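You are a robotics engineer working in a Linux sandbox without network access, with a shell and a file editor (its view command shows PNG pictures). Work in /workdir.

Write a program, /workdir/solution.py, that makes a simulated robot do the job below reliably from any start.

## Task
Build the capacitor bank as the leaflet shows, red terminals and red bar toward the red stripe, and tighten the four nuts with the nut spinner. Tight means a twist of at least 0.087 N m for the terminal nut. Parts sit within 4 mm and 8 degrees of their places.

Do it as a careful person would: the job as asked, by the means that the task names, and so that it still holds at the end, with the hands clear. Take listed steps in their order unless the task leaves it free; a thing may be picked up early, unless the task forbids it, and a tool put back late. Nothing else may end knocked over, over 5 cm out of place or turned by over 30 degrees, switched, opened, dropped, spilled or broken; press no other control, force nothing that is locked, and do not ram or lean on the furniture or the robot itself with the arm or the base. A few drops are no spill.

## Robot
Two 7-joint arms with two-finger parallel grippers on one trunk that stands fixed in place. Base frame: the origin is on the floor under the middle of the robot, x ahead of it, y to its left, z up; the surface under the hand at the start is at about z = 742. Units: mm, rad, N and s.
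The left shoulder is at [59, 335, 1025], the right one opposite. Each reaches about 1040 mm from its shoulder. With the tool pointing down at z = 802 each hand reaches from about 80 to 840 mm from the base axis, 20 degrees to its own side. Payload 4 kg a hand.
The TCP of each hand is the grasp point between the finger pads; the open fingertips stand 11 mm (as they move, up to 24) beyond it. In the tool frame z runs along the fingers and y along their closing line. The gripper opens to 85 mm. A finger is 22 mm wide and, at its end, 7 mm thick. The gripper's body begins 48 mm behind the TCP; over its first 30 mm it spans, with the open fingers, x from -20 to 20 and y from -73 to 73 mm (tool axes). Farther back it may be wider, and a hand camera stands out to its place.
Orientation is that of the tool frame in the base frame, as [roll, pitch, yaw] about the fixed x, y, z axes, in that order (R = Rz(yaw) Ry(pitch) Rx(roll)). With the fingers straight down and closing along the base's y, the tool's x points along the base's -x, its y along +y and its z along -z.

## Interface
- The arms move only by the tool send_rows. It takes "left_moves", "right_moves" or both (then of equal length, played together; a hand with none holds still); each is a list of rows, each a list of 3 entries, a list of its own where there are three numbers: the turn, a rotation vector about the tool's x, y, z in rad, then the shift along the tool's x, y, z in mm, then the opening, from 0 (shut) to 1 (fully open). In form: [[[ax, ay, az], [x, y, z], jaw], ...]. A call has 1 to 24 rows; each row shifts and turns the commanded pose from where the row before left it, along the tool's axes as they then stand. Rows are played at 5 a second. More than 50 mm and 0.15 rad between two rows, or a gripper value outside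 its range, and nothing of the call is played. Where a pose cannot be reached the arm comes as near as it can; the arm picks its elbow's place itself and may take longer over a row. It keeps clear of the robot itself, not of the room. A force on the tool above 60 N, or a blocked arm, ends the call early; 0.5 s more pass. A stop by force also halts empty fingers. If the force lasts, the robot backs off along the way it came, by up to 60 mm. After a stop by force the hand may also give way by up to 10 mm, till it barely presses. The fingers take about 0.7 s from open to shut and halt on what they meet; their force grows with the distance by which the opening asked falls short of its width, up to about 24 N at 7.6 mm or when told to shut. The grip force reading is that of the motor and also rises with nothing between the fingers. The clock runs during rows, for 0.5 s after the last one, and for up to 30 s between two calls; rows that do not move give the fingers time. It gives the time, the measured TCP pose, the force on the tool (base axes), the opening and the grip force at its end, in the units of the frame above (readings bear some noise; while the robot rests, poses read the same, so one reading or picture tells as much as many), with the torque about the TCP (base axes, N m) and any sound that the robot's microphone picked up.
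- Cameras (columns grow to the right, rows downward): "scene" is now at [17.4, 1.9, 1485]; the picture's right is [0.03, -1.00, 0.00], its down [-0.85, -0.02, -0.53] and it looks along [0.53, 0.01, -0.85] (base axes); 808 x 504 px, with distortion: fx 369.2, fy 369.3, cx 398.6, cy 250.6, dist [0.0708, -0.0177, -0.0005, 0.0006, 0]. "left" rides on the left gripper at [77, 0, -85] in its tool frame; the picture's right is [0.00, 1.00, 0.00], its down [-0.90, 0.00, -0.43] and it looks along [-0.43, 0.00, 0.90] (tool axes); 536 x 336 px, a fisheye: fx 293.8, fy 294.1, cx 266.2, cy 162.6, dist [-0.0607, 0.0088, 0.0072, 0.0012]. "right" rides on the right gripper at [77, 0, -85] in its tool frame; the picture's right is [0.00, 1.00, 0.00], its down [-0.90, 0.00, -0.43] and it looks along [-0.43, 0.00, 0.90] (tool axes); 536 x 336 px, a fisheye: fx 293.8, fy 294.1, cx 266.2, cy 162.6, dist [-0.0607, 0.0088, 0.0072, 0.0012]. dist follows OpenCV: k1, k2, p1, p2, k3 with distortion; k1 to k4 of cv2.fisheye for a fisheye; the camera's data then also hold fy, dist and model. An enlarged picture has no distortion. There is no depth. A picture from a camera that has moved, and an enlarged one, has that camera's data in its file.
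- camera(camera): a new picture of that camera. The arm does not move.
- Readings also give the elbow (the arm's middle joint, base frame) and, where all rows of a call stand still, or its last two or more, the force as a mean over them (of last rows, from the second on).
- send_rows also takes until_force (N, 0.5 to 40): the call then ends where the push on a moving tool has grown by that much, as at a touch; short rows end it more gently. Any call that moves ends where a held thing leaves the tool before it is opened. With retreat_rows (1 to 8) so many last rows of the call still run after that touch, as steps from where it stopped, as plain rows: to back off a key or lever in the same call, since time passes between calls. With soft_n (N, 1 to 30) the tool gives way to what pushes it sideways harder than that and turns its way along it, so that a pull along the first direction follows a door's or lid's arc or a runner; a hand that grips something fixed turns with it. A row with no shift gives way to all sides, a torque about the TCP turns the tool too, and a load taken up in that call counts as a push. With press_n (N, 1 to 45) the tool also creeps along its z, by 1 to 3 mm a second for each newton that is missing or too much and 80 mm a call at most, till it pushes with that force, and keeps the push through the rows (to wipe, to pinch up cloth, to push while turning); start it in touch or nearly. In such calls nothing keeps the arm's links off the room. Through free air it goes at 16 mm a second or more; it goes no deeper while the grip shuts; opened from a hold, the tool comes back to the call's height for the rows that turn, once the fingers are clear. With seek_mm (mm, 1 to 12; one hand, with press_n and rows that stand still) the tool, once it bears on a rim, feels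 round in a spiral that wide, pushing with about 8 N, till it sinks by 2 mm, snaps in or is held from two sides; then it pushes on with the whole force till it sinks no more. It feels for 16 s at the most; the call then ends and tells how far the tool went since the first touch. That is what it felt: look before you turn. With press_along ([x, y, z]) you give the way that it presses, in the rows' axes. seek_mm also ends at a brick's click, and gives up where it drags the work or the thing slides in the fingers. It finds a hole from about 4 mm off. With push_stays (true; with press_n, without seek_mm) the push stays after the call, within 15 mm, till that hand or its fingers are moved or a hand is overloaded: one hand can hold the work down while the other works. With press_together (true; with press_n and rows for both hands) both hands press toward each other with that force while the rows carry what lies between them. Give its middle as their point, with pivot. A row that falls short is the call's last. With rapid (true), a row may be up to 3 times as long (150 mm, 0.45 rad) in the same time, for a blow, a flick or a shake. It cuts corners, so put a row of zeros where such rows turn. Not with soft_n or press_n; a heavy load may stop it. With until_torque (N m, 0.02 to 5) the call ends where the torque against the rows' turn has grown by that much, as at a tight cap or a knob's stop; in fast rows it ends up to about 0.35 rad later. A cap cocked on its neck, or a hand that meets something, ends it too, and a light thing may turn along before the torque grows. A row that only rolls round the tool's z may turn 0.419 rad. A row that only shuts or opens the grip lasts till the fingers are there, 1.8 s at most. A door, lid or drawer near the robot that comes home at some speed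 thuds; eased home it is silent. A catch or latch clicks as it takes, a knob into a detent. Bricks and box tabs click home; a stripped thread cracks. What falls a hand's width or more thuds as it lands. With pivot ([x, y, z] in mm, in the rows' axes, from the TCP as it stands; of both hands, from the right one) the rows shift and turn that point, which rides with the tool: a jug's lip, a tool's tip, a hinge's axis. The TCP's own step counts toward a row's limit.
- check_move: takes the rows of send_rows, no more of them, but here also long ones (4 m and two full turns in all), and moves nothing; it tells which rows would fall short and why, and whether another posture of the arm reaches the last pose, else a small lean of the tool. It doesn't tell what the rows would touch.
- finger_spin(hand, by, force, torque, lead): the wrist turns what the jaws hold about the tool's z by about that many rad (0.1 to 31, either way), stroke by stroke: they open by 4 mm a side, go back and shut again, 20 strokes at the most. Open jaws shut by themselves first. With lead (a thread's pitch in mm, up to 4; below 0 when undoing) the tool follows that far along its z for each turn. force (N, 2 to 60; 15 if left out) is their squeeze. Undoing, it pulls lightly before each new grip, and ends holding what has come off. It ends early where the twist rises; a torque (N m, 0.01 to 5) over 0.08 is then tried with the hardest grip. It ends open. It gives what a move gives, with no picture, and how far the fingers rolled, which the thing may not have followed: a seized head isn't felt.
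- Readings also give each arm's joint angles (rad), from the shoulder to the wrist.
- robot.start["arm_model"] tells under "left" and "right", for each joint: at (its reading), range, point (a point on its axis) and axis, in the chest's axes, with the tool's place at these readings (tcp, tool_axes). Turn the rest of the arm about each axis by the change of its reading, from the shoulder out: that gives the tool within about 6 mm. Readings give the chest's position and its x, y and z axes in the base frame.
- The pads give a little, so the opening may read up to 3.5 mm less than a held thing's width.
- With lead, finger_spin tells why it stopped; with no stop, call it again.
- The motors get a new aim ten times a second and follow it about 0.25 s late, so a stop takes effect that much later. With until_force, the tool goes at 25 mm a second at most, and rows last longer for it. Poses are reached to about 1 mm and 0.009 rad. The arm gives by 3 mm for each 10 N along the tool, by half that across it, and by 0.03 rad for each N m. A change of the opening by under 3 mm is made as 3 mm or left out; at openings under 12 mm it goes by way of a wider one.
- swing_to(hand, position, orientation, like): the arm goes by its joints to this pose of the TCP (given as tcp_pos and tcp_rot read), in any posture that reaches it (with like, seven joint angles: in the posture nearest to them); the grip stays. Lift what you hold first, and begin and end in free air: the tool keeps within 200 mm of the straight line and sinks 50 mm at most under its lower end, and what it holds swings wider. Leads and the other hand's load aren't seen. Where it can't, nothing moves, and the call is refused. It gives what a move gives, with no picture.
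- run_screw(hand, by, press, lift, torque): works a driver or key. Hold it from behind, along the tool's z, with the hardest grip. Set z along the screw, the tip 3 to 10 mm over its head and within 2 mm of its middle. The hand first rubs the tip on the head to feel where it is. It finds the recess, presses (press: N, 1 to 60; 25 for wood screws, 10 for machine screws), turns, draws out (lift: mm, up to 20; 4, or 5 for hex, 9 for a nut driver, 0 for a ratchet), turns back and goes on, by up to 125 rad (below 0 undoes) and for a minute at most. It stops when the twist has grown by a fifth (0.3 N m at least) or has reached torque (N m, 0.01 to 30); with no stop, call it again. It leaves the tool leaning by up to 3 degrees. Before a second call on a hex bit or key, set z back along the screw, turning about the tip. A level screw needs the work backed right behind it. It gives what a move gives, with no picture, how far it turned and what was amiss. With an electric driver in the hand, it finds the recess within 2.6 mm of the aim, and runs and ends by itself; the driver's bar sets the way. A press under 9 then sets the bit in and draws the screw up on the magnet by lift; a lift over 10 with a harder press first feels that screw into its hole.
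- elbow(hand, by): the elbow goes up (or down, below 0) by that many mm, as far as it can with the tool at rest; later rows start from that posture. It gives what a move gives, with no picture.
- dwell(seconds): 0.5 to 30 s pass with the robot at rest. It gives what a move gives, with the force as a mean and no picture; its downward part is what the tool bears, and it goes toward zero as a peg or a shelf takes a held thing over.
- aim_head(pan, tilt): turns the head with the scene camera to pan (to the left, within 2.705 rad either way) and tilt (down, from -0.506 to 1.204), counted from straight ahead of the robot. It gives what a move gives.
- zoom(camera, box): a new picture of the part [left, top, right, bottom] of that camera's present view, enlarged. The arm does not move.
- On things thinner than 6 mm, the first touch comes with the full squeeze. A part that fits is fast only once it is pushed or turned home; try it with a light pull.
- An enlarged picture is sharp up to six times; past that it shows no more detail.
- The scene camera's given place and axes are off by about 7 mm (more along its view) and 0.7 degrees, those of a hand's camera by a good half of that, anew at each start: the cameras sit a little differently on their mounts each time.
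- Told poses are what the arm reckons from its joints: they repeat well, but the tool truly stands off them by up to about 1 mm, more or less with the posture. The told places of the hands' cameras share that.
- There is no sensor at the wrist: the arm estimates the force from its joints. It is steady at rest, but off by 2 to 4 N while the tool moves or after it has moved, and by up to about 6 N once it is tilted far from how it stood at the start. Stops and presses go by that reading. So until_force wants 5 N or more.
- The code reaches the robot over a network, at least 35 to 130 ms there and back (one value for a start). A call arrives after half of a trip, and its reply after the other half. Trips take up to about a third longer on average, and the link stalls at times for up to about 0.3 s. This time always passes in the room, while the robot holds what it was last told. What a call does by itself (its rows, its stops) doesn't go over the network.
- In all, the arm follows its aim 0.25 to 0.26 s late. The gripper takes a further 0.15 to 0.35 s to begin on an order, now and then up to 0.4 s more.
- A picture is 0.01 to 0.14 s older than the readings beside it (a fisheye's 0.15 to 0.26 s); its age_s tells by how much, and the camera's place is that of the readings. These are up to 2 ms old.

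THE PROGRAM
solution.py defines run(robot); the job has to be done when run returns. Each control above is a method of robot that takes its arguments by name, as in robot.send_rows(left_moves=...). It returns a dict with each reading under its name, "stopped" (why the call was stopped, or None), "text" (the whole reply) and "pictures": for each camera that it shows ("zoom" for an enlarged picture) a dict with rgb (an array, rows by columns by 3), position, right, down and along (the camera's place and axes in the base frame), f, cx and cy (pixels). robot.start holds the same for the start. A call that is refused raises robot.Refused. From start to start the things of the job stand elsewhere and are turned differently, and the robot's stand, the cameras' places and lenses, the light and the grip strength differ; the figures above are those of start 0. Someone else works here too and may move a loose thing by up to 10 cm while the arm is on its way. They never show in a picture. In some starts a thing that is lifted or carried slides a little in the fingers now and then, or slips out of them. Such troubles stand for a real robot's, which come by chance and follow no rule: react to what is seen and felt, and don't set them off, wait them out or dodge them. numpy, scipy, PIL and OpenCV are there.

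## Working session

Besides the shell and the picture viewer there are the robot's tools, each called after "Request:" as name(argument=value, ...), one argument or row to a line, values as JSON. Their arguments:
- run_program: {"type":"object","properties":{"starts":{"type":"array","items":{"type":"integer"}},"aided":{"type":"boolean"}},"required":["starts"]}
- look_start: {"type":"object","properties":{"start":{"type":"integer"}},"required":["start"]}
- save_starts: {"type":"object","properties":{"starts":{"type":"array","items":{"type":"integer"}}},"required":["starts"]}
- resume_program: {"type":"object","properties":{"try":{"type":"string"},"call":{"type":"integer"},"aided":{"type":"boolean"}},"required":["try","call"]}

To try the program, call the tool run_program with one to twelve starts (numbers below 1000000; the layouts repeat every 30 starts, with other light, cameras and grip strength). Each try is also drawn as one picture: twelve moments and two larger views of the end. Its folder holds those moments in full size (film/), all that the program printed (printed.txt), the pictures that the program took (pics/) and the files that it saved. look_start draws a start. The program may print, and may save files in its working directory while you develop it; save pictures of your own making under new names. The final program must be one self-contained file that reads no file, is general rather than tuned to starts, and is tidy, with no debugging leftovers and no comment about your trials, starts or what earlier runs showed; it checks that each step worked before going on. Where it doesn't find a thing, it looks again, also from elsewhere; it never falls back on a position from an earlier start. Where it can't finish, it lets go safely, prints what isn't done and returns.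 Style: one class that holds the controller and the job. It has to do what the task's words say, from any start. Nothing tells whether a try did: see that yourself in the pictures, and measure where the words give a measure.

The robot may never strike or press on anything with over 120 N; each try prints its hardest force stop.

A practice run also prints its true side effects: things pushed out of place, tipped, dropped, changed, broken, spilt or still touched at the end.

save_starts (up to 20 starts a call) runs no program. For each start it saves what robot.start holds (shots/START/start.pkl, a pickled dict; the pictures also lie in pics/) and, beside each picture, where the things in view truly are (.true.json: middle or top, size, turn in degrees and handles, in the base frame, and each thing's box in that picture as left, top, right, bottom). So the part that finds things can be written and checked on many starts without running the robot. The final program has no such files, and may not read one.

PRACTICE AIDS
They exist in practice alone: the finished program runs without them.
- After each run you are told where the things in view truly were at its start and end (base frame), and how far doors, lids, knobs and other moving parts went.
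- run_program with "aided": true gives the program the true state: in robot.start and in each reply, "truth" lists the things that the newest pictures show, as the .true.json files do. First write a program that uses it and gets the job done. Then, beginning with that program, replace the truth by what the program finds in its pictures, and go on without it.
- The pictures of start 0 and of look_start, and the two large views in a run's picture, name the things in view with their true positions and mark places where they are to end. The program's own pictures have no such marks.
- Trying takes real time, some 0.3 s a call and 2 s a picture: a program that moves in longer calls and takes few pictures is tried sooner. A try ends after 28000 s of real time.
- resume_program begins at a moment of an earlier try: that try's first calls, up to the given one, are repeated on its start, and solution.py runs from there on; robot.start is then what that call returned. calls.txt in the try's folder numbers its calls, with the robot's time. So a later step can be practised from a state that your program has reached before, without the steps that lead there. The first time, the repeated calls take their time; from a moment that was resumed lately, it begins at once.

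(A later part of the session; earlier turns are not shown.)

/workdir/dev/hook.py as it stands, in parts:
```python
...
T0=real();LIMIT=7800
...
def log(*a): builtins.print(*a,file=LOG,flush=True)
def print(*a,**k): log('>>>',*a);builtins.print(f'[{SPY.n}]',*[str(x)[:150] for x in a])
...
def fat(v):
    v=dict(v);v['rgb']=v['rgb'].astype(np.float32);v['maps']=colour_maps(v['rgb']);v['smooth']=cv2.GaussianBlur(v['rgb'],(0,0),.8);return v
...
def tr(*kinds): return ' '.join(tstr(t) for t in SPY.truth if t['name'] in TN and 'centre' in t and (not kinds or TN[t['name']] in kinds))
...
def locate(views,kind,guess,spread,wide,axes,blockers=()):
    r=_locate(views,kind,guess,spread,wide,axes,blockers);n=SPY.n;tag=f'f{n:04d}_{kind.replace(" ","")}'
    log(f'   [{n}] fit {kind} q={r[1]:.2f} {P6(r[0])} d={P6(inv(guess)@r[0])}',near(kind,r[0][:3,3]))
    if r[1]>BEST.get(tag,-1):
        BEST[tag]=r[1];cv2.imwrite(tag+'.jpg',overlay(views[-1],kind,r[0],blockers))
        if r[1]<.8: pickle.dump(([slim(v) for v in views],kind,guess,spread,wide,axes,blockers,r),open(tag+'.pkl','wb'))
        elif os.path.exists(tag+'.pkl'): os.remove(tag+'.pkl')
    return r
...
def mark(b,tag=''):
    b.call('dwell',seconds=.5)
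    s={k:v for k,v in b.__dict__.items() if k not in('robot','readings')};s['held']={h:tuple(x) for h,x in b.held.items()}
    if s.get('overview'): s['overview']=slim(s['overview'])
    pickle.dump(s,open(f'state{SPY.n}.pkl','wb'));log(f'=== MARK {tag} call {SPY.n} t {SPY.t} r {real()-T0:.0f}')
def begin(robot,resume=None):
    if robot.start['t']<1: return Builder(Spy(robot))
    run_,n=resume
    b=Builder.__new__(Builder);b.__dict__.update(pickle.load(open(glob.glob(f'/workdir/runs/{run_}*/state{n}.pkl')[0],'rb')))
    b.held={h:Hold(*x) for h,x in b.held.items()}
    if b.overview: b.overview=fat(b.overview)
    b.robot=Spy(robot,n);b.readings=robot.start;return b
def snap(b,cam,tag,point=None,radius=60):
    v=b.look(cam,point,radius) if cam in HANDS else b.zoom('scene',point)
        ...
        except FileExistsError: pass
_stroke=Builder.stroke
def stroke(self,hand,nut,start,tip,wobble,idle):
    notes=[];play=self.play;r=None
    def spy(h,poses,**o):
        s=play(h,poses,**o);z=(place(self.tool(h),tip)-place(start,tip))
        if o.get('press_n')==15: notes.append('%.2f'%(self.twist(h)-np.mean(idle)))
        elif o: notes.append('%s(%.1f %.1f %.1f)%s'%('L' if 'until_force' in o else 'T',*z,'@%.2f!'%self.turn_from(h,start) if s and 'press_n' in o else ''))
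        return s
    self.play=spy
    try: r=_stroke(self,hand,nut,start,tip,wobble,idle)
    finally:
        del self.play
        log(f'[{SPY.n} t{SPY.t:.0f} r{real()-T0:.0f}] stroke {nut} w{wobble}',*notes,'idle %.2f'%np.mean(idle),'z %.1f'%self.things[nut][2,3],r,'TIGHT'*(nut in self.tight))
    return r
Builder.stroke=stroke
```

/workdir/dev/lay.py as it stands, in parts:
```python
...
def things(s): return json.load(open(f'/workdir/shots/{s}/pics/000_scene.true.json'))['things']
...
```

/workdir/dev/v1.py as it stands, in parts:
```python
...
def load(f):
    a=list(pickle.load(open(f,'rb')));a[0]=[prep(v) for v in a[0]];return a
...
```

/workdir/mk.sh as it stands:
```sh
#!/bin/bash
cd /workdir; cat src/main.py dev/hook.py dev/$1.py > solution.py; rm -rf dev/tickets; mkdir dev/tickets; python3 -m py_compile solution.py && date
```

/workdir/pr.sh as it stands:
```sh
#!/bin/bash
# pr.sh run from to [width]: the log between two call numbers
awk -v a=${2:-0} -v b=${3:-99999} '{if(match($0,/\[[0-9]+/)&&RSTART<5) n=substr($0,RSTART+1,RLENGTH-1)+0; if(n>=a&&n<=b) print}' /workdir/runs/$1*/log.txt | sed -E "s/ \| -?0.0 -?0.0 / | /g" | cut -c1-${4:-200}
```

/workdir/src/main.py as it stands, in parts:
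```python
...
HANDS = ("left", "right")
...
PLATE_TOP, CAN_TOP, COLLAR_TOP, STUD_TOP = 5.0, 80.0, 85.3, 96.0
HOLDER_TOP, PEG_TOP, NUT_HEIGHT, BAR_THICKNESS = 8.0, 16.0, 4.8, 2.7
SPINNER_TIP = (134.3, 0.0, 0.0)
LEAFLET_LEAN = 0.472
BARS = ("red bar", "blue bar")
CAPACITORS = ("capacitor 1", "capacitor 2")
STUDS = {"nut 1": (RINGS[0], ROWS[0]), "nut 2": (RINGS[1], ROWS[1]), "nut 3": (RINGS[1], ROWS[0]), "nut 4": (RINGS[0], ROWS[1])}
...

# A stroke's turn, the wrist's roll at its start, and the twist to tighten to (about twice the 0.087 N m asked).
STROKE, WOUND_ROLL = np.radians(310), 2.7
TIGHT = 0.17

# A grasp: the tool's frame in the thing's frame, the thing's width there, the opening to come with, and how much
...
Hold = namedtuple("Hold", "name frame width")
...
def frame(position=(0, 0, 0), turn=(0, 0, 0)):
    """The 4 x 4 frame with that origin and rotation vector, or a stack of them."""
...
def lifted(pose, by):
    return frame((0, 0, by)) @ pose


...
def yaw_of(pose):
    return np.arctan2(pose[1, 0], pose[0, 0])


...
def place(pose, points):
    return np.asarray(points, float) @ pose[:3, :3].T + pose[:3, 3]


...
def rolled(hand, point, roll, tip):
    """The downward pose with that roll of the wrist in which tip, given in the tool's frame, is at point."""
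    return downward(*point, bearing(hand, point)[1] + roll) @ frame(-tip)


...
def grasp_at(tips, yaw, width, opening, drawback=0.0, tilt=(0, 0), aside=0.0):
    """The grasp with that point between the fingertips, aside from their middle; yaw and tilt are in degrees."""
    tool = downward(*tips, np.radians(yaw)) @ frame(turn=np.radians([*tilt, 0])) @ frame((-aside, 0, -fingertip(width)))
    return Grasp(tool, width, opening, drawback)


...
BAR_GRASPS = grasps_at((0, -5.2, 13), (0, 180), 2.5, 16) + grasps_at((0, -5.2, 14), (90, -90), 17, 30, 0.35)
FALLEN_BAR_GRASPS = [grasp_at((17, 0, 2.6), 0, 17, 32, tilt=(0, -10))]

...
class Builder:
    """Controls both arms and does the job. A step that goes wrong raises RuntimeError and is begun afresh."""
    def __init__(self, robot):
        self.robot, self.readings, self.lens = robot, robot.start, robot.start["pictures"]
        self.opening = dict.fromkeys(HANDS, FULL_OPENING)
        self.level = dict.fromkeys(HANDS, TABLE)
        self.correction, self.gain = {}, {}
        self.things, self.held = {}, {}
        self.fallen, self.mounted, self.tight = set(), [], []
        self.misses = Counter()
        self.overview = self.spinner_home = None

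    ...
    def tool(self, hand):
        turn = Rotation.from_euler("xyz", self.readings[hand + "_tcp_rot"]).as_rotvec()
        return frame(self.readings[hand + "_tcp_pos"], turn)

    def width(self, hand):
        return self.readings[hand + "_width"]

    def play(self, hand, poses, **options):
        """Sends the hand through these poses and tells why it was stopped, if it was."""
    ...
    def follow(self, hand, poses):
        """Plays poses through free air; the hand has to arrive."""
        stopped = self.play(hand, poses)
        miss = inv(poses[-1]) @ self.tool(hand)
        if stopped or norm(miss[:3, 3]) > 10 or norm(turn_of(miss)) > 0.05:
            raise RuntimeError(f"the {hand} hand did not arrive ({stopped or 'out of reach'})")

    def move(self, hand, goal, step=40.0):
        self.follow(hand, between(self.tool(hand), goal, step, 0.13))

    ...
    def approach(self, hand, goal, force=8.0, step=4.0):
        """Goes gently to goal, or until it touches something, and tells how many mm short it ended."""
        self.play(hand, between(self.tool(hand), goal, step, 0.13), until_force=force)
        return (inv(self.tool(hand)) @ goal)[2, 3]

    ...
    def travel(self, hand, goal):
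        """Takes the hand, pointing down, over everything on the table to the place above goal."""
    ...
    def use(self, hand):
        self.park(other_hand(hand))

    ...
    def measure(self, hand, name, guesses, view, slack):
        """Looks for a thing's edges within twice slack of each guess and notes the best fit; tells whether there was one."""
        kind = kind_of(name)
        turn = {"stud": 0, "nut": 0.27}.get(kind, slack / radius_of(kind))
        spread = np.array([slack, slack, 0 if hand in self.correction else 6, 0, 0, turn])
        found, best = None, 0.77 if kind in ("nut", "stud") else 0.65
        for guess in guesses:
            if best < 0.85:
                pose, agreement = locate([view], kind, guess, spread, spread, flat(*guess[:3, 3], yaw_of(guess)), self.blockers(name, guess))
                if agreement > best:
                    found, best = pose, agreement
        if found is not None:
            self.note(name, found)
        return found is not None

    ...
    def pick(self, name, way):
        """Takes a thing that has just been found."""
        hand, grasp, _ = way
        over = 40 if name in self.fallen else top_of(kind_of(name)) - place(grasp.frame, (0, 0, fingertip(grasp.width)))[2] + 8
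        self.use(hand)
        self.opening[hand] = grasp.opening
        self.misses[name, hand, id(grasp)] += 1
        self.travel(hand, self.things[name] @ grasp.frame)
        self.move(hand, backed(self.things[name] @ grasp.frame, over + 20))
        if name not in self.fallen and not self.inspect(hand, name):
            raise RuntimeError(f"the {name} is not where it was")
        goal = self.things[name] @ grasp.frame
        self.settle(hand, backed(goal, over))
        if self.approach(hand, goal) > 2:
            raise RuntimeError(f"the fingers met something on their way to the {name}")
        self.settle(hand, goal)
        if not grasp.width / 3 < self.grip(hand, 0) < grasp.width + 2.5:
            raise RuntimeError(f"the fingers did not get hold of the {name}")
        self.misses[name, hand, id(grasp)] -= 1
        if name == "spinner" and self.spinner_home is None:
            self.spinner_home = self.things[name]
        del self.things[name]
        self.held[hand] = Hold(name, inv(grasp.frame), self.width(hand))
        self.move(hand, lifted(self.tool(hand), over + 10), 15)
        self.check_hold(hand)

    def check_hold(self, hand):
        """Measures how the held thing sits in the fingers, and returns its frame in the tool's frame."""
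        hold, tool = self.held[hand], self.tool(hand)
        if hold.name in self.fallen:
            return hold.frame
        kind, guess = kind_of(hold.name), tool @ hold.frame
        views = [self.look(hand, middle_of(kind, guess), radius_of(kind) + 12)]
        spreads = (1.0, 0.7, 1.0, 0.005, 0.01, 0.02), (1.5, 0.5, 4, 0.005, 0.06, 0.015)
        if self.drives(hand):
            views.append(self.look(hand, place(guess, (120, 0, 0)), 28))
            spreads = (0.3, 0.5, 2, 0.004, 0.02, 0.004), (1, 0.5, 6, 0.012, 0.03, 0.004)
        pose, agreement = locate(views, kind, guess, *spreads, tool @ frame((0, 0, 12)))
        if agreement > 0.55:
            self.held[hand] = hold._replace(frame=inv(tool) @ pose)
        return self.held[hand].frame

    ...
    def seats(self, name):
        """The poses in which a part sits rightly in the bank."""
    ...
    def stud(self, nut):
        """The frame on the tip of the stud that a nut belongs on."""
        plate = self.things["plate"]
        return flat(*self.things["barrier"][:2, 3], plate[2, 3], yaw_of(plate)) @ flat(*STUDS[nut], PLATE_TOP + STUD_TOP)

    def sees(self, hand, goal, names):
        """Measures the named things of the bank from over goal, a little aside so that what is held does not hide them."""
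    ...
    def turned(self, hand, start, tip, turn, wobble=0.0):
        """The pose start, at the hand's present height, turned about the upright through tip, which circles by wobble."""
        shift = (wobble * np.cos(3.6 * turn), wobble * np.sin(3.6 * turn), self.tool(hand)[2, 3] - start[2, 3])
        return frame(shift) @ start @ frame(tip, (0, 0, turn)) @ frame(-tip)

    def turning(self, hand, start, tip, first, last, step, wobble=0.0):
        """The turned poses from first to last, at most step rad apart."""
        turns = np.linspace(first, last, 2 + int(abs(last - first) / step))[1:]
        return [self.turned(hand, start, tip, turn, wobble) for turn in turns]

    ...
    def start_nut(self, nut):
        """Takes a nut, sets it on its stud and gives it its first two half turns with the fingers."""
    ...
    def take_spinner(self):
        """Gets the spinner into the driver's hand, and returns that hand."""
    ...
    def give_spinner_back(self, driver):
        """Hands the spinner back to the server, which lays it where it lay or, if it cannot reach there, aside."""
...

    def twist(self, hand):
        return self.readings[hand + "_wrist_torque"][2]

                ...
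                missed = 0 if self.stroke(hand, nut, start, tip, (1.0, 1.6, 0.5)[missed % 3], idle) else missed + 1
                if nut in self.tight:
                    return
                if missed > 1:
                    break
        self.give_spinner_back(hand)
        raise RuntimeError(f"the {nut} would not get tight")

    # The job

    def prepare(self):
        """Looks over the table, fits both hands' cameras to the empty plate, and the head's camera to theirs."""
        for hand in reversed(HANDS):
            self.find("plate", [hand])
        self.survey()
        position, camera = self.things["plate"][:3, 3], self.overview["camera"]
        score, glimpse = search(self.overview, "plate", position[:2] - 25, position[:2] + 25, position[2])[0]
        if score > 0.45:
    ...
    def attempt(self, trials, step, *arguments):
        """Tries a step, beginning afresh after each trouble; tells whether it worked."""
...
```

```bash
cd /workdir && cp src/main.py dev/main_v4.py && python3 - <<'E'
import re
s=open('src/main.py').read()
def rep(a,b,n=1):
    global s
    assert s.count(a)==n,(a,s.count(a))
    s=s.replace(a,b)
rep('''# A stroke's turn, the wrist's roll at its start, and the twist to tighten to (about twice the 0.087 N m asked).
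STROKE, WOUND_ROLL = np.radians(310), 2.7
TIGHT = 0.17
''','''# A stroke's turn (five flats and half the socket's play) and the wrist's roll at its start; the push in N while the
# socket seeks the nut and while it drives it; and the twist to reach: 0.087 N m, the socket's friction and a margin.
STROKE, WOUND_ROLL = np.radians(314), 2.8
LIGHT, FIRM = 4, 14
TIGHT = 0.23
''')
rep('''HOLDER_TOP, PEG_TOP, NUT_HEIGHT, BAR_THICKNESS = 8.0, 16.0, 4.8, 2.7
''','''HOLDER_TOP, PEG_TOP, NUT_HEIGHT, BAR_THICKNESS = 8.0, 16.0, 4.8, 2.7
BAR_TOP = PLATE_TOP + COLLAR_TOP + BAR_THICKNESS
TAB_TIP = (0.0, -5.2, 26.5)
''')
rep("self.held[hand] = Hold(name, inv(grasp.frame), self.width(hand))","self.held[hand] = Hold(name, inv(grasp.frame), min(self.width(hand), grasp.width))")
rep("[grasp_at((17, 0, 2.6), 0, 17, 32, tilt=(0, -10))]","[grasp_at((17, 0, 2.6), 0, 19, 32, tilt=(0, -10))]")
rep("            if best < 0.85:\n                pose, agreement = locate([view]","            if best < 0.93:\n                pose, agreement = locate([view]")
rep('''(1.5, 0.5, 4, 0.005, 0.06, 0.015)
''','''(1.5, 0.5, 4, 0.005, 0.01 if kind == "spinner" else 0.06, 0.015)
''')
rep("spreads = (0.3, 0.5, 2, 0.004, 0.02, 0.004), (1, 0.5, 6, 0.012, 0.03, 0.004)","spreads = (0.3, 0.5, 0, 0.008, 0.02, 0.004), (1, 0.5, 0, 0.015, 0.04, 0.004)")
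rep('''        self.misses = Counter()
''','''        self.misses, self.idle_twists = Counter(), {hand: [] for hand in HANDS}
''')
a=s.index("    def twist(self, hand):");b=s.index("    # The job\n")
s=s[:a]+'''    def note_idle_twist(self, hand):
        self.idle_twists[hand].append(self.readings[hand + "_wrist_torque"][2])

    def twist(self, hand):
        """The twist on the spinner: its noisy reading less what that reads without a load."""
        return self.readings[hand + "_wrist_torque"][2] - np.mean(self.idle_twists[hand])

    def tip(self, hand):
        """The middle of the socket's rim in the tool's frame."""
        return place(self.held[hand].frame, SPINNER_TIP)

    def rim_height(self, hand):
        """How far the socket's rim is above the bars."""
        return place(self.tool(hand), self.tip(hand))[2] - self.things["plate"][2, 3] - BAR_TOP

    def lengthen(self, hand, by):
        """Notes that the spinner stands that much farther out of the hand."""
        self.held[hand] = self.held[hand]._replace(frame=frame((0, 0, by)) @ self.held[hand].frame)

    def turn_from(self, hand, start):
        """How far the hand has turned clockwise since start."""
        return (yaw_of(start) - yaw_of(self.tool(hand)) + 0.4) % (2 * np.pi) - 0.4

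    def feel_length(self, hand):
        """Sets the socket on the red bar's tab, to feel how far the spinner stands out; pictures do not show that well."""
        tab = place(self.seats("red bar")[0], TAB_TIP)
        self.travel(hand, rolled(hand, tab, WOUND_ROLL, self.tip(hand)))
        self.check_hold(hand)
        goal = rolled(hand, tab, WOUND_ROLL, self.tip(hand))
        self.move(hand, lifted(goal, 18), 15)
        if self.approach(hand, lifted(goal, -15), 6, 3) < 1:
            raise RuntimeError("the socket did not meet the bar's tab")
        self.play(hand, [self.tool(hand)] * 4, press_n=LIGHT + 2)
        self.lengthen(hand, self.rim_height(hand) - TAB_TIP[2] + BAR_THICKNESS)

    def proves_tight(self, hand, start, tip):
        """Turns on in small steps, pressing the bank onto the mat, until the mean twist is clearly high or low."""
        twists = []
        for turn in np.arange(self.turn_from(hand, start) + 0.04, STROKE + 0.25, 0.04)[:30]:
            self.play(hand, [self.turned(hand, start, tip, turn)] * 2, press_n=FIRM)
            twists.append(self.twist(hand))
            if len(twists) >= 7 and np.mean(twists[-7:]) > TIGHT:
                return True
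            if len(twists) >= 4 and np.mean(twists[-4:]) < 0.1:
                break
        return False

    def free_socket(self, hand, start, tip):
        """Turns back under pressure, since the socket wedges on a tight nut, until it can be set on the nut's top."""
        end = self.turn_from(hand, start)
        for back in (0.5, 0.65, 0.8, 0.95):
            self.play(hand, self.turning(hand, start, tip, self.turn_from(hand, start), end - back, 0.1)
                      + self.turning(hand, start, tip, end - back, end - back + 0.2, 0.1), press_n=FIRM)
            bottom, depth = self.tool(hand), self.rim_height(hand)
            self.play(hand, [lifted(bottom, 2), lifted(bottom, 6), lifted(bottom, 11), lifted(bottom, 11) @ frame((0, 2, 0))])
            self.play(hand, [self.tool(hand)] * 6, press_n=LIGHT + 2)
            if self.rim_height(hand) - depth > NUT_HEIGHT / 2:
                return

    def stroke(self, hand, nut, start, tip):
        """Sets the socket on the nut and turns until the stroke ends or the nut is tight; tells whether it went over the nut.

        While the socket still stands on the nut, which it then turns by friction, it circles a little to find the flats.
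        """
        self.approach(hand, lifted(start, -13), 5, 2)
        for wobble in (0.6, 1.2, 1.8) * 4:
            turn, engaged = self.turn_from(hand, start), self.rim_height(hand) < NUT_HEIGHT / 2
            if nut in self.tight or turn > STROKE - 0.2:
                break
            poses = (self.turning(hand, start, tip, turn, STROKE, 0.25) if engaged
                     else self.turning(hand, start, tip, turn, min(turn + 1.15, STROKE), 0.2, wobble))
            limit = float(np.clip(TIGHT + 0.03 - self.twist(hand), 0.1, 0.4))
            if self.play(hand, poses, press_n=FIRM if engaged else LIGHT, until_torque=limit) and self.proves_tight(hand, start, tip):
                self.tight.append(nut)
        self.lengthen(hand, min(self.rim_height(hand), 0))
        if engaged or nut in self.tight:
            self.free_socket(hand, start, tip)
        self.move(hand, lifted(self.tool(hand), 15 - self.rim_height(hand)), 5)
        self.note_idle_twist(hand)
        return engaged

    def tighten(self, nut):
        """Runs a started nut down with the spinner until it is tight, looking at nut and socket again every few strokes."""
        if nut not in self.mounted:
            self.start_nut(nut)
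        hand, missed = self.take_spinner(), 0
        self.use(hand)
        self.feel_length(hand)
        for _ in range(8):
            if not self.sees(hand, rolled(hand, self.things[nut][:3, 3], WOUND_ROLL, self.tip(hand)), [nut]):
                self.mounted.remove(nut)
                raise RuntimeError(f"the {nut} is not seen on its stud")
            tip = place(self.check_hold(hand), SPINNER_TIP)
            start = rolled(hand, np.r_[self.things[nut][:2, 3], self.stud(nut)[2, 3] + 4], WOUND_ROLL, tip)
            self.travel(hand, start)
            for height in (15, 10, 6, 3):
                self.move(hand, lifted(start, height))
                self.note_idle_twist(hand)
            for _ in range(4):
                missed = 0 if self.stroke(hand, nut, start, tip) else missed + 1
                if nut in self.tight:
                    return
                self.things[nut][2, 3] = max(self.things[nut][2, 3] - STROKE / (2 * np.pi), self.things["plate"][2, 3] + BAR_TOP)
                self.follow(hand, self.turning(hand, start, tip, self.turn_from(hand, start), 0, 0.38))
                self.note_idle_twist(hand)
                if missed > 1:
                    break
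        self.give_spinner_back(hand)
        raise RuntimeError(f"the {nut} would not get tight")

'''+s[b:]
open('src/main.py','w').write(s)
h=open('dev/hook.py').read()
a=h.index("_stroke=Builder.stroke")
h=h[:a]+'''_stroke=Builder.stroke
def stroke(self,hand,nut,start,tip):
    notes=[];play=self.play;r=None
    def tn():
        c=[t for t in SPY.truth if t['name']=='terminal nut' and 'centre' in t and norm(np.array(t['centre'][:2])-self.things[nut][:2,3])<12]
        return '%d/%d'%(c[0]['centre'][2],c[0].get('yaw',0)) if c else '-'
    def spy(h,poses,**o):
        s=play(h,poses,**o);z=(place(self.tool(h),tip)-place(start,tip));z[2]=self.rim_height(h);who=sys._getframe(1).f_code.co_name
        if who=='proves_tight': notes.append('%.2f'%self.twist(h))
        elif who=='free_socket':
            if o: notes.append(('U%.2f,%.2f,'%(self.turn_from(h,start),self.twist(h)) if o['press_n']==FIRM else 'P')+'%.1f'%z[2])
        elif o.get('press_n')==LIGHT and not s: notes.append('t%.1f'%z[2])
        elif o: notes.append('%s(%.1f %.1f %.1f)%s'%('L' if 'until_force' in o else 'T',*z,'@%.2f!'%self.turn_from(h,start) if s and 'press_n' in o else '')+('' if 'until_force' in o else '%.2f'%self.twist(h)))
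        return s
    self.play=spy
    try: r=_stroke(self,hand,nut,start,tip)
    finally:
        del self.play
        log(f'[{SPY.n} t{SPY.t:.0f} r{real()-T0:.0f}] stroke {nut}',*notes,'idle %.2f'%np.mean(self.idle_twists[hand]),'z %.1f'%self.things[nut][2,3],tn(),tr('plate'),r,'TIGHT'*(nut in self.tight))
    return r
Builder.stroke=stroke
_lengthen=Builder.lengthen
def lengthen(self,hand,by):
    _lengthen(self,hand,by)
    if by: log(f'   [{SPY.n}] lengthen {by:.1f} ->',self.tip(hand))
Builder.lengthen=lengthen
'''
h=h.replace("    if b.overview: b.overview=fat(b.overview)\n","    if b.overview: b.overview=fat(b.overview)\n    b.__dict__.setdefault('idle_twists',{h:[] for h in HANDS})\n")
open('dev/hook.py','w').write(h)
E
cat > dev/x10.py <<'E'
def run(robot):
    b=begin(robot,('021_start161',465))
    try:
        b.take_spinner();mark(b,'spinner')
        for nut in STUDS:
            b.attempt(2,b.tighten,nut);mark(b,nut);log(tr())
    except Exception as e: log(traceback.format_exc());print('EXC',repr(e))
E
./mk.sh x10; python3 -u dev/mock.py 0 0 1 2>&1 | tail -5
```

```text
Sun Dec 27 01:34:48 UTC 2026
Trouble: the socket did not meet the bar's tab
Trouble: the socket did not meet the bar's tab
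Trouble: the socket did not meet the bar's tab
Not done: tightening nut 1; tightening nut 2; tightening nut 3; tightening nut 4; laying the spinner back; straightening the capacitor 1; straightening the capacitor 2
calls 498 t 905 on 9 gaps [6.0, 6.0, 6.0, 6.0] spinner 0 caps [3, 3] {'pictures': 115}
```

Request:
resume_program(
  try="021_start161",
  call=465,
  aided=true,
)

```text
start 161: the program ran to its end; ended at 2515 s after 934 calls; force stops 0; side effects: kb driver is still touched; picture: runs/022_start161/film.png
truly, at the start (base frame, mm): capacitor clamp plate middle [476.0, -17.0, 756.0], turned -94.0 degrees; brown stud capacitor middle [480.0, 173.0, 790.0], turned 164.0 degrees; brown stud capacitor middle [650.0, 72.0, 790.0], turned 152.0 degrees; cream insulating barrier middle [363.0, -222.0, 753.0], turned -13.0 degrees; red bus bar middle [693.0, -32.0, 755.0], turned 83.0 degrees; blue bus bar middle [358.0, -41.0, 755.0], turned -92.0 degrees; terminal nut middle [577.0, 13.0, 760.0], turned -90.0 degrees; terminal nut middle [577.0, -29.0, 760.0], turned -90.0 degrees; terminal nut middle [577.0, -71.0, 760.0], turned -90.0 degrees; terminal nut middle [577.0, -113.0, 760.0], turned -90.0 degrees; nut spinner middle [555.0, -195.0, 757.0], turned 17.0 degrees; wooden peg holder middle [577.0, -50.0, 752.0], turned -90.0 degrees; yellow test lead middle [445.0, -473.0, 744.0]; green test lead middle [335.0, -473.0, 744.0]
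truly, at the end (base frame, mm): capacitor clamp plate middle [476.0, -1.0, 756.0], turned -91.0 degrees; brown stud capacitor middle [477.0, 30.0, 795.0], turned -97.0 degrees; brown stud capacitor middle [476.0, -32.0, 795.0], turned -89.0 degrees; cream insulating barrier middle [477.0, -1.0, 838.0], turned 88.0 degrees; red bus bar middle [466.0, -1.0, 846.0], turned -92.0 degrees; blue bus bar middle [488.0, -2.0, 846.0], turned 88.0 degrees; terminal nut middle [467.0, 31.0, 837.0], turned 3.0 degrees; terminal nut middle [487.0, -32.0, 837.0], turned -7.0 degrees; terminal nut middle [465.0, -32.0, 837.0], turned 0.0 degrees; terminal nut middle [488.0, 29.0, 837.0], turned -3.0 degrees; nut spinner middle [492.0, 26.0, 961.0], turned -42.0 degrees; wooden peg holder middle [577.0, -50.0, 752.0], turned -90.0 degrees; capacitor bank leaflet middle [828.0, -115.0, 874.0], turned -88.0 degrees; green test lead middle [335.0, -473.0, 744.0]; yellow test lead middle [445.0, -473.0, 744.0]
[1255] Trouble: the nut 4 is not seen on its stud
```

```bash
cd /workdir; ./pr.sh 022_start161 465 9999 330 | grep -v -E "fit |sees|approach|grip|candidates|plan|sight" | sed -E 's/plate\(/P(/; s/,756\|/|/' | cut -c1-300
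```

```text
[483 t769 r1218] check_hold right -> (-0.0 -0.2 14.1 | -180.0 -0.1 0.0) [134.29  -0.19  14.33]
[483 t769 r1218] pick spinner <right (0.0 0.0 13.5 | 180.0 0.0 0.0) -> (366.6 -326.2 1030.0 | -180.0 0.0 -100.0)> -> None
[488 t783 r1242] check_hold right -> (-0.0 -0.9 13.1 | -180.0 -0.1 0.1) [134.29  -0.6   13.19]
[499 t804 r1277] hand_over left grasp (413.1 -67.0 1088.8 | 179.8 0.3 -9.8) -> None
[502 t810 r1291] take_spinner -> left
=== MARK spinner call 503 t 811.4 r 1293
[503 t811 r1293] take_spinner -> left
[509 t822 r1319] check_hold left -> (0.8 -0.5 60.0 | -16.5 -88.9 -73.5) [  1.6   -3.11 194.26]
   [512] lengthen 1.0 -> [  1.6   -3.11 195.29]
[520 t833 r1351] check_hold left -> (0.6 -0.2 61.0 | -14.5 -88.9 -75.5) [  1.27  -2.75 195.29]
   [530] lengthen -0.8 -> [  1.27  -2.75 194.48]
[543 t875 r1499] stroke nut 1 L(0.1 -1.0 9.0) t8.8 t2.3 T(-1.1 -0.7 -0.8)-0.00 U5.18,0.02,-0.2 P0.2 U5.03,-0.03,0.2 P0.4 U4.88,-0.04,-0.2 P0.8 U4.73,0.04,-0.1 P0.6 idle 0.00 z 841.7 842/102 P(476,-17|-94,0) True 
   [550] lengthen -0.1 -> [  1.27  -2.75 194.41]
[563 t915 r1627] stroke nut 1 L(0.3 0.7 9.2) t8.9 t8.8 t8.5 t8.0 t-0.1 U5.18,-0.06,-0.1 P-0.0 U5.03,0.10,-0.1 P-0.0 U4.88,-0.13,-0.2 P0.4 U4.73,0.09,-0.1 P0.4 idle -0.04 z 840.8 841/-137 P(476,-17|-94,0) True 
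[571 t937 r1700] stroke nut 1 L(0.5 -0.4 8.2) t8.0 t8.1 t8.0 t8.0 t7.8 idle -0.05 z 840.0 840/-31 P(476,-17|-94,0) False 
   [578] lengthen -0.0 -> [  1.27  -2.75 194.39]
[591 t981 r1850] stroke nut 1 L(-0.3 0.1 7.4) t7.2 t7.4 t6.8 t0.2 T(0.7 -0.6 -0.0)0.12 U5.18,0.24,-0.1 P-0.3 U5.02,0.11,-0.2 P0.0 U4.88,0.09,-0.2 P0.5 U4.72,0.02,-0.1 P0.4 idle -0.06 z 839.1 840/104 P(476,-17|-94,0) True 
[600 t995 r1885] check_hold left -> (0.5 0.9 60.1 | -54.9 -89.3 -35.1) [  1.85  -0.02 194.4 ]
   [610] lengthen -0.1 -> [  1.85  -0.02 194.28]
[623 t1044 r2060] stroke nut 1 L(-0.1 0.3 6.7) t6.2 t0.1 T(0.4 -0.4 -0.1)0.19 U5.18,0.19,-0.1 P0.0 U5.03,0.09,0.0 P0.4 U4.88,0.20,0.1 P0.3 U4.73,0.24,0.1 P0.5 idle -0.05 z 838.2 839/-139 P(476,-17|-94,0) True 
   [630] lengthen -0.0 -> [  1.85  -0.02 194.28]
[643 t1086 r2215] stroke nut 1 L(-0.3 0.4 6.3) t6.1 t6.0 t5.6 t0.0 T(1.8 -0.3 -0.0)0.09 U5.18,0.06,-0.0 P-0.1 U5.03,0.19,-0.0 P0.1 U4.88,0.12,0.1 P0.2 U4.73,0.23,-0.1 P0.4 idle -0.04 z 837.3 838/-17 P(476,-17|-94,0) True 
[662 t1126 r2352] stroke nut 1 L(-0.1 0.2 5.7) t5.4 t5.1 t-0.2 T(1.3 -1.3 0.0)0.11 U5.18,0.07,0.0 P0.2 U5.02,0.07,0.1 P0.4 U4.87,0.34,-0.1 P0.5 U4.73,0.01,-0.1 P0.1 idle -0.04 z 836.5 838/103 P(476,-17|-94,0) True 
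   [685] lengthen -0.3 -> [  1.85  -0.02 193.99]
[698 t1180 r2501] stroke nut 1 L(-0.0 -0.5 4.5) t4.4 t2.0 T(0.0 1.1 -0.1)@2.51!0.07 0.11 0.07 0.25 0.29 0.11 0.25 -0.01 0.29 0.27 0.15 0.14 0.14 0.34 0.29 0.28 0.18 0.14 0.29 U2.94,-0.08,-0.2 P0.1 U2.78,0.05,0.1 P0.2 U2.63,0.12,-0.0 P0.2 U2.48,0.03,0.1 P0.3 idle -0.03 z 835.6 846/-6 P(476,-17|-94,0)
=== MARK nut 1 call 699 t 1180.8 r 2503
P(476,-17|-94,0) capacitor(478,14,795|-105,0) capacitor(474,-48,795|-96,0) barrier(476,-17,838|85,0) red bar(465,-15,846|-95,0) blue bar(487,-18,846|86,0) nut(468,17,837|-6,0) nut(485,-49,843|173,0) nut(463,-46,843|118,0) nut(489,11,842|-16,0) spinner(464,12,960|-103,87) holder(577,-50,752|-90,0)
[699 t1181 r2503] take_spinner -> left
[705 t1193 r2530] check_hold left -> (0.7 0.3 59.7 | -59.9 -89.3 -30.1) [  2.05  -0.51 193.99]
   [708] lengthen 0.9 -> [  2.05  -0.51 194.9 ]
[716 t1204 r2559] check_hold left -> (0.6 -0.1 60.6 | -64.4 -89.5 -25.6) [  1.61  -0.61 194.9 ]
   [726] lengthen -0.8 -> [  1.61  -0.61 194.09]
[739 t1244 r2687] stroke nut 2 L(0.6 0.2 9.4) t2.5 t-0.7 T(-0.1 -1.5 -0.8)0.12 U5.18,0.09,-0.1 P0.8 U5.03,0.16,0.1 P0.5 U4.88,-0.00,-0.1 P0.6 U4.73,-0.01,-0.1 P0.6 idle -0.03 z 841.7 844/-83 P(476,-17|-94,0) True 
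   [746] lengthen -0.1 -> [  1.61  -0.61 193.99]
[759 t1286 r2820] stroke nut 2 L(-0.3 2.4 9.6) t9.2 t9.3 t6.7 t-0.1 T(1.1 -0.9 -0.1)0.14 U5.18,-0.20,0.1 P-0.1 U5.02,0.04,-0.1 P0.2 U4.87,-0.05,0.2 P0.3 U4.73,0.10,-0.0 P0.3 idle -0.03 z 840.8 841/37 P(476,-17|-94,0) True 
[767 t1309 r2887] stroke nut 2 L(0.1 0.0 8.9) t8.8 t8.4 t8.4 t8.0 t4.1 idle -0.03 z 840.0 841/118 P(476,-17|-94,0) False 
[775 t1330 r2953] stroke nut 2 L(-0.1 0.3 7.9) t8.0 t7.9 t7.6 t7.5 t7.1 idle -0.03 z 839.1 840/-168 P(476,-17|-94,0) False 
[784 t1344 r2986] check_hold left -> (0.1 -0.1 59.7 | 4.9 -89.9 -94.9) [  0.09  -0.27 194.  ]
   [803] lengthen -3.3 -> [  0.09  -0.27 190.69]
[816 t1398 r3181] stroke nut 2 L(0.2 -0.1 3.9) t3.6 t3.4 t-0.1 T(1.1 0.4 -3.4)@3.99!0.02 0.03 0.33 0.06 0.10 0.19 0.08 -0.02 T(-0.3 -0.7 -3.3)0.10 U5.18,0.12,-0.1 P0.2 U5.04,-0.03,-0.3 P0.4 U4.88,0.08,-0.3 P0.6 U4.73,0.09,-0.4 P0.2 idle -0.02 z 838.2 839/-21 P(476,-17|-94,0) True 
   [826] lengthen -0.3 -> [  0.09  -0.27 190.39]
[839 t1444 r3348] stroke nut 2 L(-0.1 0.1 6.1) t5.7 t1.8 T(-0.9 -0.4 -0.5)@4.28!0.06 0.07 0.03 0.04 0.16 T(1.1 -0.8 -0.3)0.22 U5.18,0.16,-0.1 P0.3 U5.02,0.21,-0.2 P0.1 U4.88,0.07,0.0 P0.6 U4.72,0.07,-0.3 P0.3 idle -0.02 z 837.3 839/98 P(476,-16|-95,0) True 
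   [844] lengthen -0.2 -> [  0.09  -0.27 190.19]
[857 t1484 r3495] stroke nut 2 L(0.4 0.0 6.1) t5.7 t-0.1 T(0.4 -0.9 -0.2)0.22 U5.18,-0.09,0.3 P0.6 U5.02,0.08,0.2 P0.4 U4.88,0.01,0.2 P0.2 U4.73,0.22,0.2 P0.6 idle -0.02 z 836.5 838/-140 P(476,-16|-95,0) True 
[896 t1543 r3722] stroke nut 2 L(-0.1 -0.2 5.0) t4.9 t2.2 T(-0.3 -0.2 0.3)@4.22!0.28 0.13 -0.02 0.25 0.13 0.00 T(-0.4 -0.3 0.3)@4.48!0.01 0.00 0.08 0.04 0.17 T(0.4 0.4 0.1)@4.91!0.20 0.06 0.08 0.12 0.24 0.21 0.12 0.25 0.20 0.20 0.38 U5.02,0.22,0.1 P0.3 U4.86,-0.05,-0.1 P0.2 U4.71,0.13,0.2 P0.3 U4.56
=== MARK nut 2 call 897 t 1543.6 r 3724
P(476,-16|-95,0) capacitor(478,14,795|-101,0) capacitor(474,-47,795|-91,0) barrier(476,-17,838|87,0) red bar(465,-16,846|-95,0) blue bar(488,-17,846|86,0) nut(467,16,837|-2,0) nut(485,-47,837|-10,0) nut(463,-47,843|123,0) nut(489,12,842|-13,0) spinner(480,-40,960|130,87) holder(577,-50,752|-90,0)
[897 t1544 r3724] take_spinner -> left
[903 t1561 r3757] check_hold left -> (0.3 0.2 55.9 | -65.5 -89.7 -24.5) [  0.94  -0.05 190.19]
   [906] lengthen 0.7 -> [  0.94  -0.05 190.89]
[914 t1572 r3784] check_hold left -> (0.1 0.2 56.6 | -30.2 -89.7 -59.8) [  0.44  -0.4  190.89]
   [929] lengthen -0.5 -> [  0.44  -0.4  190.4 ]
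[942 t1618 r3939] stroke nut 3 L(0.8 1.0 9.5) t6.0 t-0.3 T(-0.1 -0.5 -0.5)@3.07!0.10 0.05 0.03 0.07 0.11 T(-0.5 -0.6 -0.5)0.11 U5.18,0.22,-0.0 P-0.1 U5.03,0.11,-0.0 P-0.0 U4.88,-0.02,-0.2 P0.1 U4.73,0.15,-0.3 P0.1 idle -0.00 z 841.7 842/-142 P(476,-16|-95,0) True 
[950 t1639 r4011] stroke nut 3 L(0.7 0.3 9.1) t8.9 t8.9 t8.8 t8.5 t8.5 idle 0.00 z 840.8 841/-61 P(476,-16|-95,0) False 
[958 t1660 r4086] stroke nut 3 L(0.8 -0.0 5.6) t5.6 t5.4 t5.2 t5.2 t4.9 idle -0.00 z 840.0 840/22 P(476,-16|-95,0) False 
[967 t1675 r4123] check_hold left -> (0.5 0.2 56.1 | -73.5 -89.4 -16.6) [  1.9   -0.21 190.39]
[988 t1718 r4263] stroke nut 3 L(-0.4 0.5 1.2) T(0.3 -1.0 0.3)0.04 U5.17,-0.00,0.3 P0.5 U5.02,0.07,0.2 P0.6 U4.87,-0.06,0.4 P0.3 U4.72,-0.02,0.2 P0.6 idle 0.01 z 839.1 840/116 P(476,-16|-95,0) True 
   [991] lengthen -0.6 -> [  1.9   -0.21 189.79]
[1004 t1756 r4398] stroke nut 3 L(-0.4 -0.7 0.4) T(0.4 -1.8 -0.6)0.05 U5.18,0.10,0.0 P-6.0 U5.02,0.03,-6.4 P-6.4 U4.88,0.08,-6.0 P-6.4 U4.73,0.09,-6.4 P-6.3 idle 0.01 z 838.2 839/-173 P(476,-16|-95,0) True 
   [1024] lengthen -8.1 -> [  1.9   -0.21 181.68]
[1037 t1814 r4638] stroke nut 3 L(-0.3 -0.9 -1.1) T(1.2 6.3 -6.7)@2.19!-0.03 0.14 0.11 0.20 -0.02 0.04 T(-13.5 -20.4 -8.6)@4.36!-0.04 0.12 0.24 0.01 0.23 0.33 0.18 0.20 0.03 -0.01 0.12 T(3.1 1.6 -8.1)0.01 U5.18,0.01,-0.0 P0.6 U5.03,0.12,0.2 P0.4 U4.87,0.04,0.3 P0.1 U4.72,0.08,-0.1 P0.0 idle 0.01 z 8
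[1045 t1835 r4722] stroke nut 3 L(-0.7 -0.2 7.6) t7.8 t5.9 t6.2 t5.6 t5.8 idle 0.01 z 836.5 839/101 P(477,-17|-95,0) False 
[1054 t1849 r4767] check_hold left -> (-0.2 1.5 47.4 | 116.5 -87.2 153.5) [ -5.94   4.34 181.5 ]
   [1085] lengthen -0.1 -> [ -5.94   4.34 181.43]
[1098 t1914 r5018] stroke nut 3 L(-0.2 0.4 5.4) t0.1 T(0.5 -2.2 0.1)@2.60!0.06 0.15 0.16 0.19 0.12 -0.11 T(-1.5 0.6 -0.2)@3.31!0.13 0.17 0.07 0.02 0.15 -0.03 T(-0.5 -0.0 0.1)@4.01!-0.08 -0.13 0.11 -0.06 0.06 T(-0.4 0.2 0.2)@4.25!0.00 0.03 0.07 -0.08 -0.01 T(1.0 0.6 -0.1)0.11 U5.18,0.13,-0.1 P-0.1 U5
[1107 t1942 r5112] stroke nut 3 L(-0.0 0.2 5.2) t4.8 t4.9 t4.6 t4.8 t4.6 idle 0.01 z 834.7 837/13 P(477,-17|-95,0) False 
   [1122] lengthen -0.1 -> [ -5.94   4.34 181.28]
[1135 t1995 r5297] stroke nut 3 L(0.6 0.2 4.8) t4.7 t4.7 t0.2 T(-1.5 -0.3 0.0)@3.82!0.12 0.04 0.23 0.29 0.17 0.13 0.23 0.37 0.31 U3.85,0.29,0.1 P1.3 U3.69,0.20,-0.1 P0.1 U3.55,0.13,-0.0 P-0.0 U3.40,0.02,0.1 P0.1 idle 0.01 z 834.7 845/-5 P(478,-17|-95,0) True TIGHT
=== MARK nut 3 call 1136 t 1995.7 r 5301
P(478,-17|-95,0) capacitor(481,15,800|-102,3) capacitor(475,-47,803|-94,3) barrier(478,-14,844|85,3) red bar(467,-13,853|-96,3) blue bar(489,-15,853|84,3) nut(470,19,843|-2,3) nut(486,-45,846|-12,3) nut(464,-44,846|-5,3) nut(492,15,848|-13,3) spinner(463,-51,958|140,87) holder(577,-50,752|-90,0)
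[1136 t1996 r5301] take_spinner -> left
[1142 t2010 r5334] check_hold left -> (-0.4 1.1 47.1 | 106.1 -87.3 163.9) [ -6.46   2.89 181.29]
   [1145] lengthen 0.4 -> [ -6.46   2.89 181.73]
[1153 t2021 r5362] check_hold left -> (-0.5 1.1 47.6 | 102.5 -87.4 167.4) [ -6.53   2.41 181.74]
   [1163] lengthen -0.3 -> [ -6.53   2.41 181.42]
[1176 t2063 r5500] stroke nut 4 L(-0.1 0.8 8.9) t-0.5 T(0.2 -0.5 -0.3)-0.01 U5.18,-0.03,-0.1 P-0.1 U5.02,-0.01,-0.1 P-0.0 U4.87,0.14,-0.0 P-0.0 U4.72,0.15,-0.2 P0.1 idle 0.01 z 841.7 842/104 P(477,-18|-95,0) True 
[1185 t2090 r5584] stroke nut 4 L(0.5 -0.9 9.0) t8.7 t8.4 t8.4 t8.5 t7.9 idle 0.01 z 840.8 841/-178 P(477,-18|-95,0) False 
[1214 t2147 r5769] stroke nut 4 L(1.6 0.3 7.9) t7.8 t7.6 t4.9 t-0.0 T(4.8 -5.2 -0.0)@5.00!0.03 0.05 0.29 0.21 0.17 0.12 -0.08 -0.11 T(-0.5 -0.7 0.8)0.01 U5.18,0.17,0.5 P0.9 U5.03,0.25,0.1 P0.3 U4.88,0.11,0.1 P0.0 U4.72,-0.01,0.0 P0.7 idle 0.02 z 840.0 - P(473,-4|-94,0) True 
   [1220] lengthen -5.9 -> [ -6.53   2.41 175.48]
[1233 t2194 r5939] stroke nut 4 L(1.1 -1.6 12.5) t-0.0 T(9.9 -6.3 -5.9)0.08 U5.18,-0.02,-0.3 P0.8 U5.02,0.01,-0.4 P0.5 U4.88,0.16,-0.4 P0.0 U4.72,-0.04,-0.4 P-0.4 idle 0.02 z 839.1 - P(470,-2|-93,0) True 
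>>> Trouble: the nut 4 is not seen on its stud
[1257 t2233 r6024] clear_hands -> None
[1265 t2251 r6056] confirm left nut 4 (488.4 29.0 841.7 | -90.9) -> True
[1265 t2251 r6056] take_spinner -> left
[1271 t2264 r6081] check_hold left -> (2.7 0.5 41.3 | -74.9 -89.5 -15.1) [  3.73   0.22 175.62]
   [1274] lengthen 6.5 -> [  3.73   0.22 182.11]
[1282 t2275 r6105] check_hold left -> (4.2 0.4 47.9 | 87.5 -88.5 -177.5) [  0.81   0.21 182.14]
   [1290] lengthen -1.0 -> [  0.81   0.21 181.19]
[1303 t2316 r6217] stroke nut 4 L(0.1 -0.0 -0.0) T(0.4 -0.5 -1.0)-0.01 U5.18,0.07,-0.0 P0.4 U5.02,0.06,-0.1 P0.0 U4.87,-0.10,0.2 P0.2 U4.73,0.22,0.2 P0.3 idle 0.02 z 841.7 840/106 P(476,-1|-91,0) True 
[1311 t2336 r6274] stroke nut 4 L(0.3 -0.6 7.8) t7.8 t7.7 t6.9 t6.9 t6.8 idle 0.02 z 840.8 839/7 P(476,-1|-91,0) False 
[1323 t2362 r6342] stroke nut 4 L(-0.5 -0.1 7.8) t6.6 T(1.0 0.6 6.6)@2.30!0.15 -0.03 0.01 0.04 0.06 t6.2 t6.4 t6.4 idle 0.02 z 840.0 839/-177 P(476,-1|-91,0) False 
[1332 t2376 r6370] check_hold left -> (6.5 0.3 46.8 | 49.0 -89.6 -139.1) [  5.87  -0.21 181.14]
   [1346] lengthen -0.1 -> [  5.87  -0.21 181.  ]
[1359 t2428 r6526] stroke nut 4 L(0.3 -0.7 6.2) T(0.3 -0.1 0.1)@0.74!0.04 -0.00 0.14 -0.08 0.04 T(0.3 -0.4 -0.1)0.05 U5.18,0.10,0.2 P0.2 U5.03,0.05,0.0 P0.2 U4.87,0.07,0.0 P0.0 U4.72,0.04,0.2 P0.4 idle 0.02 z 839.1 838/-76 P(476,0|-91,0) True 
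[1372 t2466 r6639] stroke nut 4 L(0.8 0.1 5.7) t0.2 T(0.2 0.2 0.2)0.25 U5.18,-0.05,0.1 P0.0 U5.03,0.19,0.0 P5.0 idle 0.02 z 838.2 837/28 P(476,-1|-91,0) True 
   [1385] lengthen -0.0 -> [  5.87  -0.21 180.98]
[1398 t2514 r6786] stroke nut 4 L(0.4 0.3 4.9) t2.7 T(0.5 -0.6 1.7)@1.87!-0.05 0.08 0.21 0.16 0.27 0.28 0.29 0.29 0.36 U1.89,0.12,0.1 P0.1 U1.73,0.18,-0.0 P0.1 U1.58,0.21,0.0 P0.1 U1.43,-0.05,-0.1 P-0.1 idle 0.02 z 837.3 837/-3 P(476,-1|-91,0) True TIGHT
=== MARK nut 4 call 1399 t 2514.9 r 6788
P(476,-1|-91,0) capacitor(477,30,795|-97,0) capacitor(476,-32,795|-89,0) barrier(477,-1,838|88,0) red bar(466,-1,846|-92,0) blue bar(488,-2,846|88,0) nut(467,31,837|3,0) nut(487,-32,837|-7,0) nut(465,-32,837|0,0) nut(488,29,837|-3,0) spinner(492,26,961|-42,88) holder(577,-50,752|-90,0)
```

```bash
cd /workdir && grep -h -o -r "[^'\"]\{0,200\}commanded[^'\"]\{0,120\}" runs/*/printed.txt runs/*/log.txt 2>/dev/null | sed -E 's/[0-9.]+/N/g' | sort | uniq -c | sort -rn | head -20; grep -n "commanded\|self.aim\b" dev/main_v1.py dev/base.py dev/mock.py | head; ls runs/022_start161 | head -5; ls runs/022_start161/pics | wc -l; sed -n 520,545p runs/022_start161/calls.txt
```

```text
     38 stopped in row N (left hand): the force on the tool changed by as much as was asked; the commanded pose now lies on the row
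      8 stopped in row N (left hand): the held thing left the tool; the commanded pose is now the measured one
      4 stopped in row N (left hand): the torque grew by the amount asked; the commanded pose is now the measured one
      4 Trouble: the left hand did not arrive (stopped in row N (left hand): the held thing left the tool; the commanded pose is now the measured one)
      4 Trouble the left hand did not arrive (stopped in row N (left hand): the held thing left the tool; the commanded pose is now the measured one)
      1 stopped in row N (right hand): the held thing left the tool; the commanded pose is now the measured one
      1 stopped in row N (right hand): the force on the tool changed by as much as was asked; the commanded pose now lies on the row
      1 stopped (left hand): the held thing left the tool; the commanded pose is now the measured one
      1 Trouble: the right hand did not arrive (stopped in row N (right hand): the held thing left the tool; the commanded pose is now the measured one)
      1 Trouble: the left arm was stopped (stopped (left hand): the held thing left the tool; the commanded pose is now the measured one)
calls.txt
f0469_spinner.jpg
f0476_spinner.jpg
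f0483_spinner.jpg
f0483_spinner.pkl
102
520 833.3 s zoom
521 835.2 s send_rows
522 836.1 s swing_to
523 836.8 s send_rows
524 837.6 s send_rows
525 838.3 s send_rows
526 839.1 s send_rows
527 841.2 s send_rows
528 843.5 s send_rows
529 846.1 s send_rows
530 852.2 s send_rows
531 854.6 s send_rows
532 856.0 s send_rows
533 857.8 s send_rows
534 859.9 s send_rows
535 861.3 s send_rows
536 863.0 s send_rows
537 865.0 s send_rows
538 866.4 s send_rows
539 868.1 s send_rows
540 870.3 s send_rows
541 871.6 s send_rows
542 873.4 s send_rows
543 874.6 s send_rows
544 879.7 s send_rows
545 881.1 s send_rows
```

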